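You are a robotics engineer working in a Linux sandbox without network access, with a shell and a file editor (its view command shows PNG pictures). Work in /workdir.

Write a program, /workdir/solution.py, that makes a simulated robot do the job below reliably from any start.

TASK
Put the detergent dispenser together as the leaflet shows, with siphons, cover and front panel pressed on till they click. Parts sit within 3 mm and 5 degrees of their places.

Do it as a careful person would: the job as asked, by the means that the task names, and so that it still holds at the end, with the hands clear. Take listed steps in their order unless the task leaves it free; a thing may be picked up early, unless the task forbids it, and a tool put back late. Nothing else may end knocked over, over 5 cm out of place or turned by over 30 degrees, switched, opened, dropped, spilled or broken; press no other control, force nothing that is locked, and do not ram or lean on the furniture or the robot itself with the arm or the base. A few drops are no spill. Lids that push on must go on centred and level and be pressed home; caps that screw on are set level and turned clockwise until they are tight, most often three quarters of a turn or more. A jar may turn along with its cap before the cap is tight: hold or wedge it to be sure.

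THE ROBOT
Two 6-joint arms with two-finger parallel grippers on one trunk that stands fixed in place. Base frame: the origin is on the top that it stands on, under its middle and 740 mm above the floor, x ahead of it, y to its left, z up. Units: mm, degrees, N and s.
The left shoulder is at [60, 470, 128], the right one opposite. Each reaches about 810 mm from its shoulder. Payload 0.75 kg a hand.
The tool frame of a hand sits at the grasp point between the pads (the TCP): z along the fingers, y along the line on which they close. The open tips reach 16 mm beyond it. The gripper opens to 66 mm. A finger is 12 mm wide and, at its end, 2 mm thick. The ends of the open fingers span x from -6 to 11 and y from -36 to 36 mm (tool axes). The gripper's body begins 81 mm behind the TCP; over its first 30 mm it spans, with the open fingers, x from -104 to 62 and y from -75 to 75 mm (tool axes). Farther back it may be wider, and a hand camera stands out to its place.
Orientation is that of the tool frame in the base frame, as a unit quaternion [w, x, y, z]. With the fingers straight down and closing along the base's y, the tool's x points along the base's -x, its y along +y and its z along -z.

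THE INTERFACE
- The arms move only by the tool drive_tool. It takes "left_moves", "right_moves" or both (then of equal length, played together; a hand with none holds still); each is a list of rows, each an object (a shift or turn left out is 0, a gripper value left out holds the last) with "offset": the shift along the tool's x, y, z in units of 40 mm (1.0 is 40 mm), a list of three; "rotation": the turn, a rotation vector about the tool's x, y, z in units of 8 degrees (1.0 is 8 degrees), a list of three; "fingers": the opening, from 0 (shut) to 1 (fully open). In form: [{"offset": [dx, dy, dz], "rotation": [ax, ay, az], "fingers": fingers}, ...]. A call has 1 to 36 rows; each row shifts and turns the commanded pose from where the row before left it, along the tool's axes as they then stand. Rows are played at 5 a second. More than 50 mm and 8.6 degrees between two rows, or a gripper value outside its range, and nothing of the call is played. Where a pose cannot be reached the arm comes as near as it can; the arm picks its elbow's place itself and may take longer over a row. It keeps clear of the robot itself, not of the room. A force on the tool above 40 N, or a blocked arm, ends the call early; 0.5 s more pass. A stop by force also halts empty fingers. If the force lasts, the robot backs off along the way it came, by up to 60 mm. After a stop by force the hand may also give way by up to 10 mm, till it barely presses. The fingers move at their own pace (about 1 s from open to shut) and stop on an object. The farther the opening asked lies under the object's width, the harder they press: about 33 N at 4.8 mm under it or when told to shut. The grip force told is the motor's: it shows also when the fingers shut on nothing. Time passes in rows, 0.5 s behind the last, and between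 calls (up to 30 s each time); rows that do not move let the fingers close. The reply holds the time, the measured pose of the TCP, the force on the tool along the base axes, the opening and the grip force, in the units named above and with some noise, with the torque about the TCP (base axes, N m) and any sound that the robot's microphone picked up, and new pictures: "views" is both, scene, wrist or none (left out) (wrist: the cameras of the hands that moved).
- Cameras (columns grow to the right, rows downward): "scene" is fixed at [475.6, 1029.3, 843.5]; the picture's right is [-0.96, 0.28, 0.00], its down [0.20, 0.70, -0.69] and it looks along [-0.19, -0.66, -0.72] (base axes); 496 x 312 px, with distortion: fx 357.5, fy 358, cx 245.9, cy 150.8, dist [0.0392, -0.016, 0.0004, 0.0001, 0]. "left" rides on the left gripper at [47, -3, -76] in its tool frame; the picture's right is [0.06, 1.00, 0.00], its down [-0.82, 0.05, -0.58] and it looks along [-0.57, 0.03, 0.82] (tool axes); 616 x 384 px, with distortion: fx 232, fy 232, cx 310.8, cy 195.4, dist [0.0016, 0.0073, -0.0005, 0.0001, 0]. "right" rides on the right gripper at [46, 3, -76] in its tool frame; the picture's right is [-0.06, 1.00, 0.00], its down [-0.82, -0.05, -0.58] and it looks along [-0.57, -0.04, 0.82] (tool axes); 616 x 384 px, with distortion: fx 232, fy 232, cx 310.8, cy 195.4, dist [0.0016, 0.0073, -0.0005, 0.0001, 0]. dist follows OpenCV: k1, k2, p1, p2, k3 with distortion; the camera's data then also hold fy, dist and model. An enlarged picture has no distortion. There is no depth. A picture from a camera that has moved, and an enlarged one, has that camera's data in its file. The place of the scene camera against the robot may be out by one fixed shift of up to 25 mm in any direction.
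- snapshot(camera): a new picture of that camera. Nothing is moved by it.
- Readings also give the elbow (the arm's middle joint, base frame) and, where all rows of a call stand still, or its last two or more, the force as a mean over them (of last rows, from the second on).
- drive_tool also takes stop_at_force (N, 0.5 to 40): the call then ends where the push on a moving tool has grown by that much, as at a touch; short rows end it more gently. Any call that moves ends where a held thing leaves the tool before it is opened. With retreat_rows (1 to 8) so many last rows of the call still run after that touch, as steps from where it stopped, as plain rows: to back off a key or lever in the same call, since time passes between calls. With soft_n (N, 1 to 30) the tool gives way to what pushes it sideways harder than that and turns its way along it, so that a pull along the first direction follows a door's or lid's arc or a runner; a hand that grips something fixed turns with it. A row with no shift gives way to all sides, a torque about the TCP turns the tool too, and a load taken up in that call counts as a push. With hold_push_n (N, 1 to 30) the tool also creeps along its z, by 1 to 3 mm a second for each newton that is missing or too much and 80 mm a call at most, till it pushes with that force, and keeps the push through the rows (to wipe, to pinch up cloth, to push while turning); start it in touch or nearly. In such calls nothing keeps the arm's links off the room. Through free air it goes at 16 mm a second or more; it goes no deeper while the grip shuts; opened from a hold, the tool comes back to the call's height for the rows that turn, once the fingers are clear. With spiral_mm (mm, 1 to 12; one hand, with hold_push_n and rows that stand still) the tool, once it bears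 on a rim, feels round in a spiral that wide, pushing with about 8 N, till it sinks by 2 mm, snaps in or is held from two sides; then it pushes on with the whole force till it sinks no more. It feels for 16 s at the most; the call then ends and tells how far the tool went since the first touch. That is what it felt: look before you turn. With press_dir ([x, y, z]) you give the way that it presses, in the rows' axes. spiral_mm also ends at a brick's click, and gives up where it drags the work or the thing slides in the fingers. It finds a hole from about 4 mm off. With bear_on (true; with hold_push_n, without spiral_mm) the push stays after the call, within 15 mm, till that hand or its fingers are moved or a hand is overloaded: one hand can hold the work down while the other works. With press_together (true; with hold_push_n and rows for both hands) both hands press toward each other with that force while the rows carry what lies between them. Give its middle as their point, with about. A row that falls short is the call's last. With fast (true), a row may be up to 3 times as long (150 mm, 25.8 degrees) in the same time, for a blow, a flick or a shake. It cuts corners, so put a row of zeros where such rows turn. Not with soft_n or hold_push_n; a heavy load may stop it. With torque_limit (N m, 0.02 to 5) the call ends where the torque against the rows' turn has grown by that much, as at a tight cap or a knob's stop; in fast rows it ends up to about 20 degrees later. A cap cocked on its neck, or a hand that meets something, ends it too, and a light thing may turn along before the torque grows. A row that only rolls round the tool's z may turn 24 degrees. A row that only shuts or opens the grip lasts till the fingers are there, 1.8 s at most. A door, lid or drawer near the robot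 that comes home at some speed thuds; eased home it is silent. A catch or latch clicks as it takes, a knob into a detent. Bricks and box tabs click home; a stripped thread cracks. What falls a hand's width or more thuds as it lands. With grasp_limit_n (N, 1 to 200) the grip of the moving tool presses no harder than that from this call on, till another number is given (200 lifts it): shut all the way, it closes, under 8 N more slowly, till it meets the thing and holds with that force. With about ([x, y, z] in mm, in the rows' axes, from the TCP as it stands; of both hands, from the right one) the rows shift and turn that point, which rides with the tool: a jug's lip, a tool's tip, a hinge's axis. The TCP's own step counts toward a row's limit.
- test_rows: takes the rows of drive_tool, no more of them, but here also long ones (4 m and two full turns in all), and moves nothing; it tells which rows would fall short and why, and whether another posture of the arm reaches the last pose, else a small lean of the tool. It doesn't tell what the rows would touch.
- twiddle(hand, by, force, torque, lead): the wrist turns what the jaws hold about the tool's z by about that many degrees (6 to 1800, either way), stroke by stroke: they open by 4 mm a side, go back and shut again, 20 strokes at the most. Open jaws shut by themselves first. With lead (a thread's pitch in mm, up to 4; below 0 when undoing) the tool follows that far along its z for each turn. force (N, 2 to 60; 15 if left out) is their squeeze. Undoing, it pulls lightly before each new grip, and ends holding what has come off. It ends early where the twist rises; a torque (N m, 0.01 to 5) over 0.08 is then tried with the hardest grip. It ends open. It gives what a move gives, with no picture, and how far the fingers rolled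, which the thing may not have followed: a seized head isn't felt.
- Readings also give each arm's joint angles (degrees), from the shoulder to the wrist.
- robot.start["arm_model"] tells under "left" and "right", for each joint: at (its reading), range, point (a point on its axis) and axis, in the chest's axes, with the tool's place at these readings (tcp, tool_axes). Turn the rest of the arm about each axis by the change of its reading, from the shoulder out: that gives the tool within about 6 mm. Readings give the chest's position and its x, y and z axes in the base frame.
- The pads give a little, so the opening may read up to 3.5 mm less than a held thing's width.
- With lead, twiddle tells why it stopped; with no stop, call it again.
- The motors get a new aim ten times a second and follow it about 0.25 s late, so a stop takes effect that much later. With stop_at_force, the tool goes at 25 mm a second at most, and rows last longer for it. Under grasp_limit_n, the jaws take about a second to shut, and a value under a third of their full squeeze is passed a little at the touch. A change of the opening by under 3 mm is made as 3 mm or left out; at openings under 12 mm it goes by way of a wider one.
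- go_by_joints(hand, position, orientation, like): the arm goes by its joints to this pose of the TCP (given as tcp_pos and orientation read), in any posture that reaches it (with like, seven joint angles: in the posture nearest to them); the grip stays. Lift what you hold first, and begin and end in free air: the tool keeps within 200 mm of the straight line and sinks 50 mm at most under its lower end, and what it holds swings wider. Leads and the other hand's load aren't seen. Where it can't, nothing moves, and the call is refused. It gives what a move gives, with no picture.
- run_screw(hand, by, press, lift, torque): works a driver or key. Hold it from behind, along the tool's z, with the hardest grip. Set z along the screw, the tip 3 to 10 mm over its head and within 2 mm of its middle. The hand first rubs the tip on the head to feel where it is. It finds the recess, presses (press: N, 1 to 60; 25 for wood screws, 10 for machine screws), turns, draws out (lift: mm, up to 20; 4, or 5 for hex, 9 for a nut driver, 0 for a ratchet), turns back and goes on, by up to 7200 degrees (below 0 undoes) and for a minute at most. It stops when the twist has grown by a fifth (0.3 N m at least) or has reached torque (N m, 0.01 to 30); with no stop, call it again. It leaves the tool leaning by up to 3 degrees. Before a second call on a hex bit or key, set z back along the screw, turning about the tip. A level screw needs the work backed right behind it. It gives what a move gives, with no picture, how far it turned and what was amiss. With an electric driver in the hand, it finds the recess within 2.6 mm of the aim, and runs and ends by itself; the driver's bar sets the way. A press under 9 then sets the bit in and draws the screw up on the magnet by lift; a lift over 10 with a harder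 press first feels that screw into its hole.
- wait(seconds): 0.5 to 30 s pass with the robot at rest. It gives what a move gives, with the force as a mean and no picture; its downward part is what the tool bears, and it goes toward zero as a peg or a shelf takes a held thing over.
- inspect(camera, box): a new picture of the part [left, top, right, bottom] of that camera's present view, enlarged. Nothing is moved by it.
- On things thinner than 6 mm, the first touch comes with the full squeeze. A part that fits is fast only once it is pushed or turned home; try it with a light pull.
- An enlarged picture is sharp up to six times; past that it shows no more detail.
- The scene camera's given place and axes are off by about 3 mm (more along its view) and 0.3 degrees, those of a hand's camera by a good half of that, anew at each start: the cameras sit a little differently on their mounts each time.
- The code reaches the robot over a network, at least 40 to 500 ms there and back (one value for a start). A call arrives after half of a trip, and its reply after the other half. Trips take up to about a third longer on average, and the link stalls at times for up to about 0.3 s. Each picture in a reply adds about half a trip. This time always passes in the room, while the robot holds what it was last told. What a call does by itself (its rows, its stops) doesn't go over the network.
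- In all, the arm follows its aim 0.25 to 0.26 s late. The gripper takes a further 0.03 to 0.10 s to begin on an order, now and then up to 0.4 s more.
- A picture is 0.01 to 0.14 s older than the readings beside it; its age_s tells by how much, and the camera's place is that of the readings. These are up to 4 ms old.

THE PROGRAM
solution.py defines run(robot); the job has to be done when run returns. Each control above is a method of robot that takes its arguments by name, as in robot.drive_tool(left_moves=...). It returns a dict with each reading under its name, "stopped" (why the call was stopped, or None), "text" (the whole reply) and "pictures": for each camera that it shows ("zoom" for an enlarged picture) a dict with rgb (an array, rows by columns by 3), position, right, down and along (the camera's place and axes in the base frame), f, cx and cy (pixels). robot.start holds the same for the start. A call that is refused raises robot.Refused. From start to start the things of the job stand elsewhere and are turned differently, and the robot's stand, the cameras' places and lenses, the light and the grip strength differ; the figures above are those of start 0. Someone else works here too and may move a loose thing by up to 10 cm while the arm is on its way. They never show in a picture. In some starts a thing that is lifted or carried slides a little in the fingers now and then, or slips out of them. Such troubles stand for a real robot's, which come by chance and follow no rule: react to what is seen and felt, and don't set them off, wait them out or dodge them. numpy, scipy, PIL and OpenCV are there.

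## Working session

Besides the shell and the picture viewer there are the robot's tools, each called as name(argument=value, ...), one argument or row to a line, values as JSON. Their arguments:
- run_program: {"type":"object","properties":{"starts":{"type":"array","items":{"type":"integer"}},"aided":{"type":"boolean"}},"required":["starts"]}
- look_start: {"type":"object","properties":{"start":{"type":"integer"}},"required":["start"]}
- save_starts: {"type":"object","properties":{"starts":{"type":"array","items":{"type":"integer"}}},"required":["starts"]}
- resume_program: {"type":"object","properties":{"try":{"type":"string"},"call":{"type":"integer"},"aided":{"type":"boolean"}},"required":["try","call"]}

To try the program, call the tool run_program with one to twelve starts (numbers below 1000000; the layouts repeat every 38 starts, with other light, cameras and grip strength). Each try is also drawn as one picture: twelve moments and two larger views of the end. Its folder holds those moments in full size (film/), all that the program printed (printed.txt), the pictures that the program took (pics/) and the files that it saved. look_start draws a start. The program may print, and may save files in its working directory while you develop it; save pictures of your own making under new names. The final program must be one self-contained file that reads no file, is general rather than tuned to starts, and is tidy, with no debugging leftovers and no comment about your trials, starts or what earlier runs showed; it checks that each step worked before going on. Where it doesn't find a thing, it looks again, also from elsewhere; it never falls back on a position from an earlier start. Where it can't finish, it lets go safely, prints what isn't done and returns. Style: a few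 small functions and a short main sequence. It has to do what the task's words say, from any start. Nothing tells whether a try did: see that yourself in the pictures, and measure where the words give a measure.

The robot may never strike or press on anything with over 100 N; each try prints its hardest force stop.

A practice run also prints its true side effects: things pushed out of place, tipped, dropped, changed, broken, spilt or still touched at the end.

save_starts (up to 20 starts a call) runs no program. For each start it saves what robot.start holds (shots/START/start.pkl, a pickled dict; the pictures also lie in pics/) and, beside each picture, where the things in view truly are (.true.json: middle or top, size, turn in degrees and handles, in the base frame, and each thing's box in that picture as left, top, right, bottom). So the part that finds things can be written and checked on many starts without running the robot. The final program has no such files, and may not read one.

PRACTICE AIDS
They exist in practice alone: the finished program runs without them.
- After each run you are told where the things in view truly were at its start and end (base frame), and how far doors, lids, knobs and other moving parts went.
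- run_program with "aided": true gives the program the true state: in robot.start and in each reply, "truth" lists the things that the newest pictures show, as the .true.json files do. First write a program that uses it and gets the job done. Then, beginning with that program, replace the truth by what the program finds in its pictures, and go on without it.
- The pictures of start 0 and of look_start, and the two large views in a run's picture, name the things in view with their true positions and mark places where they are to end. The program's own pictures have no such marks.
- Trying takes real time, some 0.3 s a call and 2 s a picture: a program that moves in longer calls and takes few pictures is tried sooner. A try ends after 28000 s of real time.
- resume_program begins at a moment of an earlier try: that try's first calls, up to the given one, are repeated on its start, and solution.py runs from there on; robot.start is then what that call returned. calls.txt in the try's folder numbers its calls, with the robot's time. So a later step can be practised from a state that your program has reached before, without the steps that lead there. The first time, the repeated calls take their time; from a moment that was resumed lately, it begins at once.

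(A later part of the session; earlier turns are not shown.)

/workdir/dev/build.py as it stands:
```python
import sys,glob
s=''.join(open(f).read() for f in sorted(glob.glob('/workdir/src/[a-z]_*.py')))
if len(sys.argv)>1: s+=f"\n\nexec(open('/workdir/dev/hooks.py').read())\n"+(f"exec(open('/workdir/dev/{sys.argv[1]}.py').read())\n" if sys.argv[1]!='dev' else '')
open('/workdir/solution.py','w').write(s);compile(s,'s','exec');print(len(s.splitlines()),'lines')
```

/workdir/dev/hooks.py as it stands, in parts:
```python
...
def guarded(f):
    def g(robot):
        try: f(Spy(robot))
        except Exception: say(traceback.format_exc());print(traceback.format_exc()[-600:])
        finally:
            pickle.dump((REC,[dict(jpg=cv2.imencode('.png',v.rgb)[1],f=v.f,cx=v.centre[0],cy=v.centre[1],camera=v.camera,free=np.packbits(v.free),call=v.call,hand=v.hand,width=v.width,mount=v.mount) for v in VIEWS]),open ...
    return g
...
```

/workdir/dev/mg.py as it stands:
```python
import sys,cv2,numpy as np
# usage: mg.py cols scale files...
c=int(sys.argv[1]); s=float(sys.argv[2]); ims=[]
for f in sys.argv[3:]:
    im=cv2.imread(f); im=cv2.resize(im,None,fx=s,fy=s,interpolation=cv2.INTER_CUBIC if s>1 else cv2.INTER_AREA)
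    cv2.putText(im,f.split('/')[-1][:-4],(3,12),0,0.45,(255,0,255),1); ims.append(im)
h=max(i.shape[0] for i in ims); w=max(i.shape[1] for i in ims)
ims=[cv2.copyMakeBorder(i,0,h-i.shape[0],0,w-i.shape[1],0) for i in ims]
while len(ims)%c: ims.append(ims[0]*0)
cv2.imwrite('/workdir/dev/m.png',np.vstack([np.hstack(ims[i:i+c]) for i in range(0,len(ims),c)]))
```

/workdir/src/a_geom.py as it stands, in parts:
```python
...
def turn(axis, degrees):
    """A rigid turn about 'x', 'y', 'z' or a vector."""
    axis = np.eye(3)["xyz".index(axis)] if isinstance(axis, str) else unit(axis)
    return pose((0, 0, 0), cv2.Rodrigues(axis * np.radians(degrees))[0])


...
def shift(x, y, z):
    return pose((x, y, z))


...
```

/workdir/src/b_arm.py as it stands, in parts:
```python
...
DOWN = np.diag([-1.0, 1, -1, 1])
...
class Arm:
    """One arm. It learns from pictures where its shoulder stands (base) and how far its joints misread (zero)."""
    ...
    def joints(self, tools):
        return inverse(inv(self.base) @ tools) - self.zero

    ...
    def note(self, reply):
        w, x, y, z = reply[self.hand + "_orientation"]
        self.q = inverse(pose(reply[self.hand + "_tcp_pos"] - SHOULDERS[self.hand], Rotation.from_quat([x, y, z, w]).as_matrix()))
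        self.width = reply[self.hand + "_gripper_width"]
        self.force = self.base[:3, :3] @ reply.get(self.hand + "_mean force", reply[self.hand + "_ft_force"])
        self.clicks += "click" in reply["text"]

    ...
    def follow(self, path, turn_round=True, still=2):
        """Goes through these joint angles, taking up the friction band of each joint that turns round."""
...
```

View /workdir/runs/014_start28/film.png

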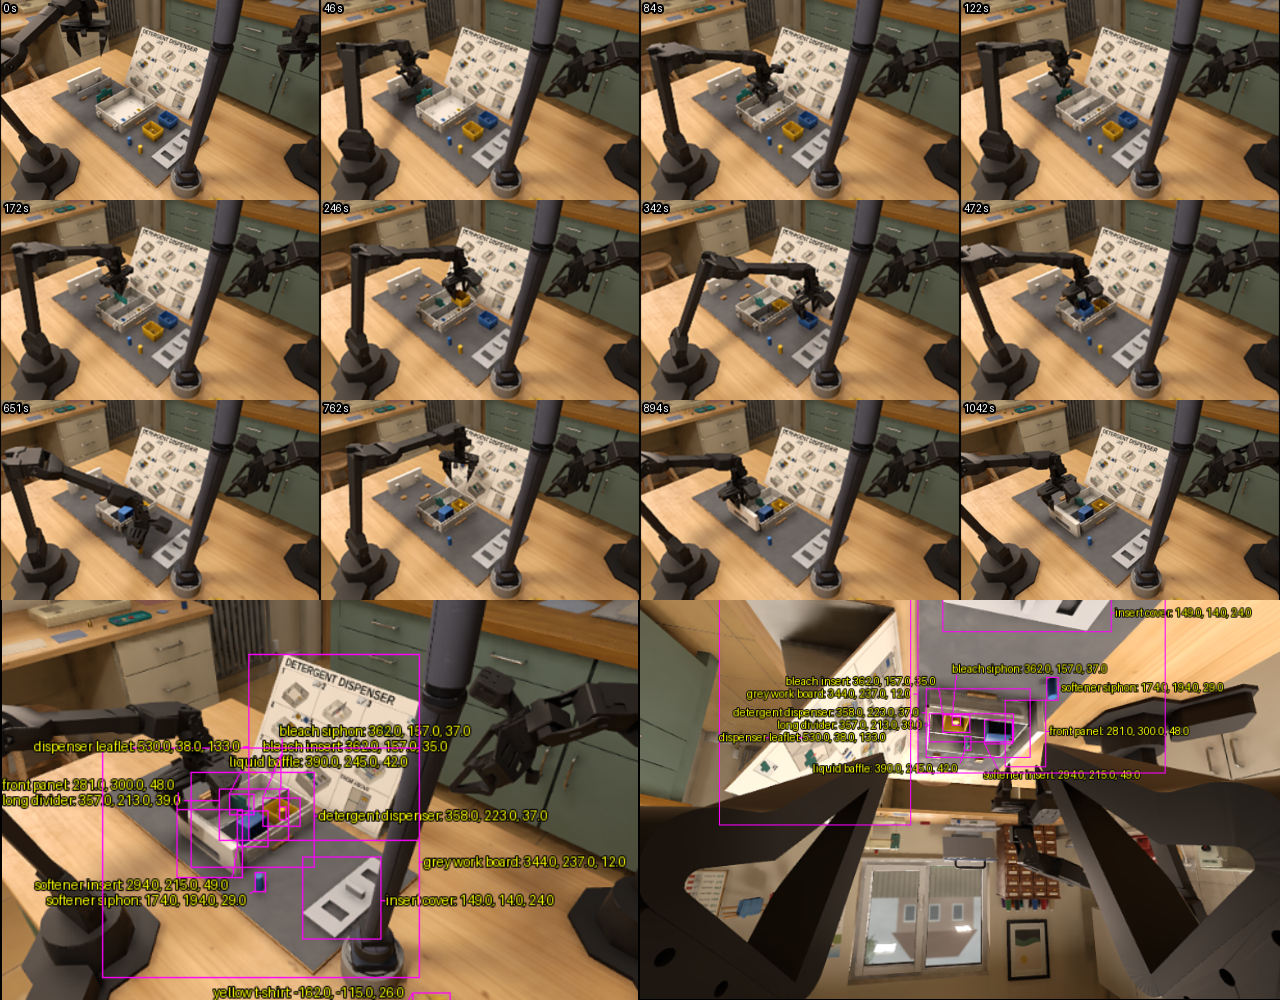

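```bash
cd /workdir && grep -v locate runs/014_start28/log.txt | cut -c1-330 | tail -n +121; grep locate runs/014_start28/log.txt | sed -n '3,40p' | cut -c1-100; ls runs/014_start28/*.jpg | tr '\n' ' ' | sed 's/runs\/014_start28\///g' | cut -c1-1500
```

```text
 432 945s   grip 66.0 -> 65.9
 436 952s  fit front panel m0.78 n283 [-298.8   -4.1   13.1] [-90.    1.2  -0.4] step [-2.3  0.9  1.7  1.2  0.4  0. ] sd 0.63 0.54
 437 954s   grip 25.6 -> 25.9
 439 957s   settled [-0.37 -0.58  2.14  0.15 -0.22  0.07]
 443 961s   glided [ -0.2   0.6 -26.1] left -0.1 moved [ -1.3   0.6 -26.3  -0.1  -0.    0.2] w25.9 6.3:4 9.6:4 18.7:4 26.3:3
 444 963s   grip 0 -> 15.3
 449 985s  fit front panel m0.57 n537 [   0.9 -119.1   54.2] [-0.8  0.4  1. ] step [-0.4  1.9  0.5  0.7 -1.  -0.2] sd 0.17 0.16
 451 991s   settled [ 0.15  0.13 -0.88  0.01  0.11 -0.05]
 453 992s  fit front panel m0.56 n551 [  -0.8 -117.1   50.3] [0.  0.2 0. ] step [-0.1 -0.1  0.  -0.1 -0.   0. ] sd 0.17 0.15
 463 1016s   settled [ 0.79 -0.82  0.43 -0.1  -0.02 -0.14]
 465 1018s  fit front panel m0.56 n545 [  -0.  -118.1   51.6] [-0.   0.1 -0.1] step [-0.  -0.   0.2 -0.1  0.   0.1] sd 0.17 0.15
 471 1032s   settled [-0.33 -0.11  1.06  0.17 -0.1  -0.19]
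 473 1034s  fit front panel m0.56 n543 [  -1.  -117.4   52.3] [-0.1 -0.   0.1] step [-0.  -0.1 -0.2 -0.1 -0.1  0.1] sd 0.17 0.16
 479 1045s   glided [  0.    0.  -43.9] left 22.2 moved [ -0.2   2.3 -21.7   0.1  -0.    0. ] w15.2 3.9:3 7.1:3 11.2:3 14.9:3 19.6:3 21.7:9
 481 1048s  fit front panel m0.61 n488 [  -1.6 -115.9   30.2] [-0.2  0.   0.1] step [ 0.3 -0.2  0.  -0.2  0.  -0. ] sd 0.19 0.19
 488 1066s   settled [-0.07 -0.52 -0.13 -0.05 -0.16  0.05]
 490 1068s  fit front panel m0.56 n541 [  -0.5 -117.7   51.1] [ 0.1 -0.2  0.1] step [-0.1  0.2  0.1  0.1 -0.1  0. ] sd 0.18 0.16
 494 1079s   settled [ 0.21 -0.26 -0.36 -0.14 -0.09  0.11]
 496 1081s  fit front panel m0.57 n543 [  -0.3 -117.6   50.7] [ 0.1 -0.1 -0.1] step [-0.  -0.1 -0.1 -0.1 -0.1  0. ] sd 0.17 0.15
 501 1093s   settled [-0.45  0.03 -0.78 -0.08 -0.11 -0.11]
 503 1095s  fit front panel m0.56 n545 [  -1.  -117.6   50.6] [-0.  -0.  -0.2] step [ 0.  -0.2 -0.1 -0.1 -0.   0. ] sd 0.17 0.16
 510 1108s   glided [  0.    0.  -42.2] left 21.8 moved [  0.2   1.2 -20.3   0.1  -0.    0.3] w15.2 3.4:3 7.2:3 10.3:3 14.2:3 18.9:3 20.4:11 20.3:5
 512 1110s  fit front panel m0.58 n505 [  -1.8 -117.    30.4] [ 0.2  0.2 -0.2] step [ 0.  -0.2  0.  -0.2  0.2  0. ] sd 0.18 0.19
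 521 1132s   settled [ 0.27 -0.05 -0.51  0.19 -0.02 -0.17]
 523 1134s  fit front panel m0.56 n541 [  -0.3 -117.1   50.6] [-0.  -0.2  0.3] step [-0.1 -0.   0.  -0.  -0.1 -0. ] sd 0.17 0.16
 533 1160s   settled [-0.21  0.47  1.99  0.    0.14 -0.19]
 535 1162s  fit front panel m0.57 n541 [  -0.9 -116.7   53.1] [-0.2  0.2  0. ] step [ 0.   0.  -0.1 -0.  -0.   0. ] sd 0.17 0.16
 543 1182s   settled [ 0.22 -0.02 -0.4   0.02  0.01 -0.04]
 545 1184s  fit front panel m0.56 n545 [  -0.1 -117.    50.9] [-0.  -0.   0.1] step [ 0. -0.  0. -0. -0.  0.] sd 0.17 0.16
 557 1212s   glided [  0.    0.  -42.5] left 4.3 moved [  0.2   3.6 -38.    0.2  -0.    0.5] w15.2 3.7:3 7.4:2 11.2:3 16.1:3 20.2:3 22.8:3 26.6:3 30.7:3 34.5:3 37.5:4 38.1:9 38.0:6
 559 1215s  fit front panel m0.67 n405 [  -0.4 -114.6   12.9] [ 0.2  0.4 -0.4] step [ 0.1 -0.6  0.1 -0.5  0.4 -0.1] sd 0.26 0.20
 562 1224s TEXT heard: snap
 566 1234s STOPPED stopped in row 3 (left hand): the force on the tool passed its limit at 44 N (the readings are from after the stop); the commanded pose is now the mea
 566 1234s   glided [  0.   0. -12.] left 11.0 moved [ 0.8  1.8 -1.   0.3  0.   0. ] w15.2 -0.1:10 0.0:15 1.1:21 1.2:24 1.3:32 1.3:35 1.0:0
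 568 1237s  fit front panel m0.65 n402 [  -0.1 -114.5   11.9] [ 0.1  0.3 -0.7] step [-0.  -0.9  0.  -0.8 -0.1 -0.2] sd 0.25 0.19
 569 1240s   grip 25.6 -> 25.2
 571 1244s   grip 66 -> 65.7
 573 1246s  fit front panel m0.67 n721 [   0.5 -114.4   11.5] [ 0.1  0.1 -0.3] step [ 0.6  0.2 -0.4  0.3 -0.2  0. ] sd 0.16 0.14
 573 1246s RESULT front panel [ 0.52 -1.35  0.08 -0.31  0.1   0.1 ] 0 [('front panel', (array([   0. , -114.1,   48. ]), -135.0, 0, [12.0, 84.0]))]
 573 1248s end
   9  30s locate l  m0.63 n510 [-2.7 -0.1 -0.8  0.7 -0.3  0.2]
  21  57s locate l  m0.80 n572 [-0.9 -3.1 -0.5 -0.2  0.5  0. ]
  22  58s locate r  m0.63 n719 [-0.6 -0.1 -0.7 -0.1 -0.   0. ]
  27  71s locate l  m0.77 n672 [ 0.   0.  -0.1  0.  -0.  -0. ]
  28  72s locate r  m0.63 n745 [-0.1  0.1  0.1 -0.   0.  -0. ]
  44 111s locate l  m0.75 n448 [-0.1  0.1  0.1 -0.1  0.   0.1]
  45 112s locate r  m0.65 n879 [ 0.2 -0.2  0.   0.  -0.   0. ]
  49 122s locate l  m0.74 n671 [ 0.6  0.3 -0.1 -0.   0.  -0.1]
  50 123s locate r  m0.65 n864 [ 0.1 -0.1  0.1  0.  -0.   0. ]
  53 130s locate l  m0.64 n876 [-0.3  1.   0.6  0.3 -0.1 -0. ]
  67 163s locate l  m0.75 n813 [-1.5 -0.6 -0.9 -0.4  0.3 -0. ]
  68 165s locate r  m0.70 n1172 [-0.   0.1 -0.   0.  -0.  -0. ]
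  74 184s locate l  m0.73 n809 [-0.2  0.2 -0.   0.  -0.   0. ]
  75 186s locate r  m0.69 n1187 [ 0.  0.  0.  0.  0. -0.]
  92 241s locate l  m0.72 n628 [ 0.1 -0.7  0.3  0.1  0.   0.1]
  93 243s locate r  m0.69 n1269 [ 0.3 -0.2 -0.   0.  -0.   0. ]
  97 252s locate l  m0.73 n1159 [ 0.5 -0.2 -0.2  0.   0.  -0. ]
  98 253s locate r  m0.68 n1230 [ 0.1 -0.1  0.   0.  -0.  -0. ]
 101 263s locate l  m0.82 n173 [ 3.1 -1.8 -0.8 -0.2 -0.3 -0.1]
 112 288s locate l  m0.65 n832 [-1.5 -1.1  0.8  0.2 -0.   0.1]
 114 291s locate r  m0.67 n1088 [ 0.1 -0.   0.   0.   0.   0. ]
 126 321s locate l  m0.62 n768 [-0.2 -0.  -0.2  0.  -0.   0. ]
 128 323s locate r  m0.66 n1099 [ 0.1 -0.  -0.   0.   0.   0. ]
 132 332s locate l  m0.63 n781 [-0.1 -0.1 -0.2 -0.  -0.  -0. ]
 134 334s locate r  m0.67 n1094 [ 0. -0.  0.  0.  0. -0.]
 138 342s locate l  m0.62 n763 [-0.   0.   0.1  0.  -0.   0. ]
 140 345s locate r  m0.67 n1091 [ 0. -0.  0.  0.  0. -0.]
 159 380s locate l  m0.55 n666 [ 0.6 -0.3  0.2  0.1  0.2  0. ]
 161 383s locate r  m0.65 n1125 [-0.   0.1 -0.  -0.  -0.   0. ]
 166 392s locate l  m0.64 n853 [ 0.2 -0.1  0.2 -0.   0.  -0.1]
 168 394s locate r  m0.66 n1266 [ 0.1 -0.1 -0.   0.  -0.   0. ]
 172 400s locate l  m0.80 n191 [-0.6  0.6  0.1  0.   0.1 -0. ]
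 185 425s locate l  m0.60 n1010 [ 0.5 -0.1 -0.6 -0.2 -0.1  0. ]
 187 427s locate r  m0.66 n1363 [ 0.1 -0.1  0.  -0.   0.  -0. ]
 195 444s locate l  m0.60 n929 [ 0.  -0.2 -0.1  0.   0.   0. ]
 197 447s locate r  m0.66 n1372 [ 0.  -0.1 -0.  -0.   0.  -0. ]
 202 456s locate l  m0.61 n923 [ 0.2 -0.   0.3  0.  -0.   0. ]
 204 458s locate r  m0.66 n1373 [-0.  -0.1 -0.  -0.   0.  -0. ]
v0002_locate_0.jpg v0006_locate_0.jpg v0010_fit_0.jpg v0022_fit_0.jpg v0022_fit_1.jpg v0028_fit_0.jpg v0028_fit_1.jpg v0045_fit_0.jpg v0045_fit_1.jpg v0050_fit_0.jpg v0050_fit_1.jpg v0054_fit_0.jpg v0068_fit_0.jpg v0068_fit_1.jpg v0075_fit_0.jpg v0075_fit_1.jpg v0093_fit_0.jpg v0093_fit_1.jpg v0098_fit_0.jpg v0098_fit_1.jpg v0102_fit_0.jpg v0115_fit_0.jpg v0115_fit_1.jpg v0129_fit_0.jpg v0129_fit_1.jpg v0135_fit_0.jpg v0135_fit_1.jpg v0141_fit_0.jpg v0141_fit_1.jpg v0162_fit_0.jpg v0162_fit_1.jpg v0169_fit_0.jpg v0169_fit_1.jpg v0173_fit_0.jpg v0188_fit_0.jpg v0188_fit_1.jpg v0198_fit_0.jpg v0198_fit_1.jpg v0205_fit_0.jpg v0205_fit_1.jpg v0219_fit_0.jpg v0219_fit_1.jpg v0226_fit_0.jpg v0226_fit_1.jpg v0239_fit_0.jpg v0239_fit_1.jpg v0253_fit_0.jpg v0253_fit_1.jpg v0261_fit_0.jpg v0261_fit_1.jpg v0268_fit_0.jpg v0268_fit_1.jpg v0275_fit_0.jpg v0275_fit_1.jpg v0288_fit_0.jpg v0288_fit_1.jpg v0296_fit_0.jpg v0296_fit_1.jpg v0303_fit_0.jpg v0303_fit_1.jpg v0318_fit_0.jpg v0318_fit_1.jpg v0323_fit_0.jpg v0323_fit_1.jpg v0330_fit_0.jpg v0330_fit_1.jpg v0347_fit_0.jpg v0347_fit_1.jpg v0355_fit_0.jpg v0355_fit_1.jpg v0359_fit_0.jpg v0371_fit_0.jpg v0371_fit_1.jpg v0381_fit_0.jpg v0381_fit_1.jpg v0396_fit_0.jpg v0396_fit_1.jpg v0420_fit_0.jpg v0420_fit_1.jpg v0427_fit_0.jpg v0427_fit_1.jpg v0436_fit_0.jpg v0449_fit_0.jpg v0449_fit_1.jpg v0453_fit_0.jpg v0453_fit_1.jpg v0465_fit_0.jpg v0465_fit_1.jpg v0473_fit_0.jpg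 v0473_fit_1.jpg v0481_fit_0.jpg v0481_fit_1.jpg v0490_fit_0.jpg v0490_
```

```bash
cd /workdir && sed -n '255,268p' runs/014_start28/calls.txt | cut -c1-250; python3 - <<'E'
import pickle,numpy as np
np.set_printoptions(precision=2,suppress=True,linewidth=170)
R,V=pickle.load(open('/workdir/runs/014_start28/rec.pkl','rb'))
prev=None
for m in R:
    c=m[1] if m[0]=='move' else c if 'c' in dir() else 0
    if not 240<=c<=345: continue
    if m[0]=='move' and m[2]=='left':
        if prev is not None and (c<266 or c>322): print(c,'ask',m[3]-prev,'got',m[4]-prev,m[6][:3,3].round(1))
        prev=m[4]
    elif m[0]=='cam' and m[1]=='left':
        if prev is not None and (c<266 or c>322): print('   pic creep',m[2]-prev)
        prev=m[2]
E
```

```text
255 478.3 s drive_tool
256 480.8 s drive_tool
257 483.2 s drive_tool
258 483.6 s inspect
259 484.3 s inspect
260 484.8 s inspect
261 485.5 s inspect
262 487.5 s drive_tool
263 489.2 s drive_tool
264 490.7 s drive_tool
265 491.0 s inspect
266 491.7 s inspect
267 492.3 s inspect
268 493.0 s inspect
241 ask [ 0.05 -0.38  0.45 -0.08 -0.11 -0.06] got [ 0.15 -0.18  0.27 -0.41 -0.06  0.43] [ 44.6 -45.6 105.9]
242 ask [-0.07 -0.14  0.13  0.23 -0.03 -0.34] got [-0.12 -0.36  0.32  0.41  0.01 -0.54] [ 44.  -47.3 106.5]
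243 ask [ 0.01  0.09 -0.08 -0.05 -0.04  0.03] got [-0.01  0.09 -0.4  -0.04  0.2  -0.1 ] [ 44.3 -45.8 107.9]
244 ask [ 0.01  0.04  0.16 -0.02 -0.16  0.09] got [ 0.29  0.19  0.18 -0.13 -0.32  0.46] [ 42.9 -45.7 105.9]
245 ask [-0.13 -0.06  0.04  0.05  0.03 -0.15] got [-0.53 -0.26  0.24  0.13 -0.03 -0.43] [ 45.7 -46.9 106.3]
246 ask [ 0.13  0.07 -0.08 -0.02  0.04  0.07] got [ 0.14  0.15  0.14  0.03  0.07 -0.28] [ 44.7 -48.  104.7]
247 ask [ 0.06 -0.01 -0.15 -0.03  0.01  0.21] got [ 0.09  0.22 -0.79  0.02  0.32  0.33] [ 44.2 -44.7 107.2]
248 ask [ 0.02 -0.12  0.25 -0.04 -0.15  0.04] got [ 0.16 -0.5   0.92 -0.11 -0.62  0.21] [ 43.5 -47.5 105.8]
249 ask [-0.06  0.13 -0.21  0.01  0.16 -0.06] got [-0.13  0.   -0.06 -0.05 -0.05  0.04] [ 44.5 -47.  106.1]
   pic creep [ 0.01 -0.28  0.34  0.07 -0.18  0.01]
254 ask [-0.01  0.61 -0.74 -0.01  0.59 -0.24] got [-0.08  1.23 -1.56 -0.07  1.33 -0.5 ] [ 44.9 -44.6 106.3]
255 ask [ 0.08 -0.62  0.82  0.07 -0.74  0.26] got [ 0.03 -0.83  1.02 -0.02 -1.42  0.05] [ 44.8 -45.  106.5]
256 ask [ 0.03  0.15 -0.14  0.06  0.47  0.15] got [ 0.16  0.19 -0.14  0.08  1.04  0.63] [ 43.6 -47.9 105.9]
257 ask [-0.07  0.01 -0.03  0.01 -0.22 -0.25] got [-0.23 -0.02 -0.02  0.21 -0.42 -0.68] [ 44.3 -46.4 106.1]
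   pic creep [ 0.15 -0.14  0.31 -0.03 -0.14  0.11]
262 ask [-0.    0.33  0.44 -0.01 -0.76  0.01] got [ 0.17  0.72  0.04 -0.04 -0.89  0.24] [ 42.4 -45.1 101. ]
263 ask [-0.    0.33  0.43 -0.01 -0.76  0.02] got [ 0.    0.01  0.05 -0.05 -0.17  0.03] [ 42.6 -44.8 100.7]
264 ask [ 0.   -0.15 -0.2   0.    0.35 -0.01] got [ 0.01  0.01 -0.02 -0.    0.    0.01] [ 42.5 -44.7 100.7]
   pic creep [ 0.07 -0.32  0.39  0.08 -0.18  0.02]
324 ask [-0.12  0.33 -0.5   0.02  0.56 -0.11] got [-0.19  0.99 -1.03 -0.16  0.72 -0.01] [ 45.1 -44.4 104.6]
325 ask [ 0.07 -0.67  0.53  0.18 -0.16 -0.1 ] got [-0.36 -1.03  0.84  0.45 -0.37 -0.8 ] [ 45.8 -47.5 106.7]
326 ask [ 0.3   0.26 -0.22 -0.19  0.14  0.49] got [ 0.43  0.3  -0.53 -0.26  0.6   0.63] [ 44.1 -46.7 107.5]
   pic creep [ 0.01 -0.23  0.26  0.08 -0.05  0.04]
331 ask [-0.    0.34  0.46 -0.02 -0.77  0.03] got [ 0.04  0.77 -0.13 -0.09 -0.61  0.04] [ 43.8 -45.3 103.8]
332 ask [-0.    0.32  0.44 -0.02 -0.76  0.04] got [-0.05  0.21  0.6   0.1  -0.85 -0.07] [ 43.7 -45.8  99.7]
333 ask [-0.    0.33  0.43 -0.02 -0.76  0.03] got [ 0.04  0.36  0.44 -0.02 -0.79  0.07] [ 43.4 -45.8  95.5]
334 ask [-0.    0.34  0.42 -0.02 -0.76  0.03] got [ 0.15  0.39  0.34 -0.07 -0.83  0.31] [ 42.7 -45.1  91.6]
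335 ask [-0.    0.35  0.41 -0.02 -0.76  0.04] got [ 0.02  0.4   0.22 -0.08 -0.46  0.23] [ 42.7 -45.   88.2]
336 ask [-0.    0.36  0.4  -0.02 -0.76  0.04] got [-0.03  0.41  0.72  0.03 -1.03 -0.  ] [ 42.7 -46.1  82.4]
337 ask [-0.    0.37  0.39 -0.02 -0.76  0.04] got [ 0.    0.3   0.19 -0.06 -0.59 -0.1 ] [ 42.8 -45.4  79.8]
338 ask [-0.    0.38  0.38 -0.02 -0.76  0.04] got [ 0.03  0.33  0.26 -0.07 -0.68  0.23] [ 42.8 -44.8  76.7]
339 ask [-0.    0.39  0.37 -0.02 -0.76  0.04] got [-0.02  0.63  0.29 -0.02 -0.93  0.02] [ 42.9 -44.   71.6]
340 ask [-0.    0.4   0.36 -0.02 -0.76  0.04] got [-0.02  0.28  0.52 -0.02 -0.8   0.01] [ 43.  -44.7  67.6]
341 ask [-0.    0.41  0.35 -0.02 -0.76  0.04] got [-0.05  0.4   0.14 -0.01 -0.54 -0.02] [ 43.2 -44.2  64.6]
342 ask [-0.    0.41  0.34 -0.02 -0.76  0.04] got [ 0.12  0.05  0.19 -0.18 -0.55  0.08] [ 42.9 -43.5  63.5]
343 ask [ 0.   -0.25 -0.22  0.02  0.47 -0.03] got [ 0.04 -0.04  0.08 -0.06 -0.14  0.07] [ 42.9 -43.4  63.4]
   pic creep [-0.   -0.21  0.29  0.08 -0.12 -0.03]
```

```bash
cd /workdir && cat > dev/e3.py <<'E'
def run(robot):
    a=Arm(robot,'left');rb=robot
    T=shift(60,470,0)@turn('z',-45)@shift(370,0,150)@turn('z',0)@DOWN
    a.follow([a.joints(T)]);a.follow([a.joints(shift(0,0,-20)@T)]);a.follow([a.q],still=1)
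    def rec(tag,r):
        a.note(r);REC.append((tag,r['t'],np.array(r['left_tcp_pos']),np.array(r['left_orientation']),np.array(r['left_ft_force']),np.array(r['left_torque']),a.q.copy(),np.array(r['left_joint angles'])))
    def row(v): return {'offset':[x/40 for x in v]}
    for k in range(8): rec('A',rb.drive_tool(left_moves=[{}]))
    for k in range(5): rec('B',rb.wait(seconds=0.5))
    for k in range(36): rec('C',rb.drive_tool(left_moves=[row((0,0.3,0))]))
    for k in range(6): rec('D',rb.wait(seconds=0.5))
    for k in range(6): rec('E',rb.drive_tool(left_moves=[{}]))
    for k in range(30): rec('F',rb.drive_tool(left_moves=[row((0,-0.3,0))]))
    for k in range(10): rec('G',rb.drive_tool(left_moves=[row((0,-0.3,0))]*10))
    for k in range(10): rec('H',rb.drive_tool(left_moves=[row((0,-3,0))]))
    for k in range(10): rec('I',rb.drive_tool(left_moves=[row((0,-3,0))]+[{}]*8))
run=guarded(run)
E
python3 dev/build.py e3; cd runs/014_start28; python3 ../../dev/mg.py 2 1.3 v0173_fit_0.jpg v0261_fit_0.jpg v0261_fit_1.jpg v0347_fit_0.jpg v0381_fit_0.jpg v0381_fit_1.jpg
```

```text
905 lines
```

run_program(
  starts=[28],
  aided=true,
)

```text
start 28: the program ran to its end; ended at 176 s after 124 calls; force stops 0; side effects: none; picture: runs/015_start28/film.png
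truly, at the start (base frame, mm): long divider middle [516.0, 382.0, 35.0], turned -45.0 degrees; liquid baffle middle [467.0, 332.0, 38.0], turned -45.0 degrees; softener insert middle [283.0, 42.0, 31.0], turned -135.0 degrees; bleach insert middle [219.0, 106.0, 31.0], turned -135.0 degrees; softener siphon middle [173.0, 194.0, 29.0], turned -135.0 degrees; bleach siphon middle [131.0, 152.0, 29.0], turned -135.0 degrees; insert cover middle [148.0, 14.0, 24.0], turned -135.0 degrees; front panel middle [568.0, 434.0, 47.0], turned 135.0 degrees; detergent dispenser middle [356.0, 224.0, 37.0], turned -135.0 degrees; grey work board middle [343.0, 237.0, 12.0], turned -135.0 degrees; dispenser leaflet middle [530.0, 38.0, 133.0], turned -134.0 degrees
truly, at the end (base frame, mm): long divider middle [516.0, 382.0, 35.0], turned -45.0 degrees; liquid baffle middle [467.0, 332.0, 38.0], turned -45.0 degrees; softener insert middle [283.0, 42.0, 31.0], turned -135.0 degrees; bleach insert middle [219.0, 106.0, 31.0], turned -135.0 degrees; softener siphon middle [173.0, 194.0, 29.0], turned -135.0 degrees; bleach siphon middle [131.0, 152.0, 29.0], turned -135.0 degrees; insert cover middle [148.0, 14.0, 24.0], turned -135.0 degrees; front panel middle [568.0, 434.0, 47.0], turned 135.0 degrees; detergent dispenser middle [356.0, 224.0, 37.0], turned -135.0 degrees; grey work board middle [343.0, 237.0, 12.0], turned -135.0 degrees; dispenser leaflet middle [530.0, 38.0, 133.0], turned -134.0 degrees
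```

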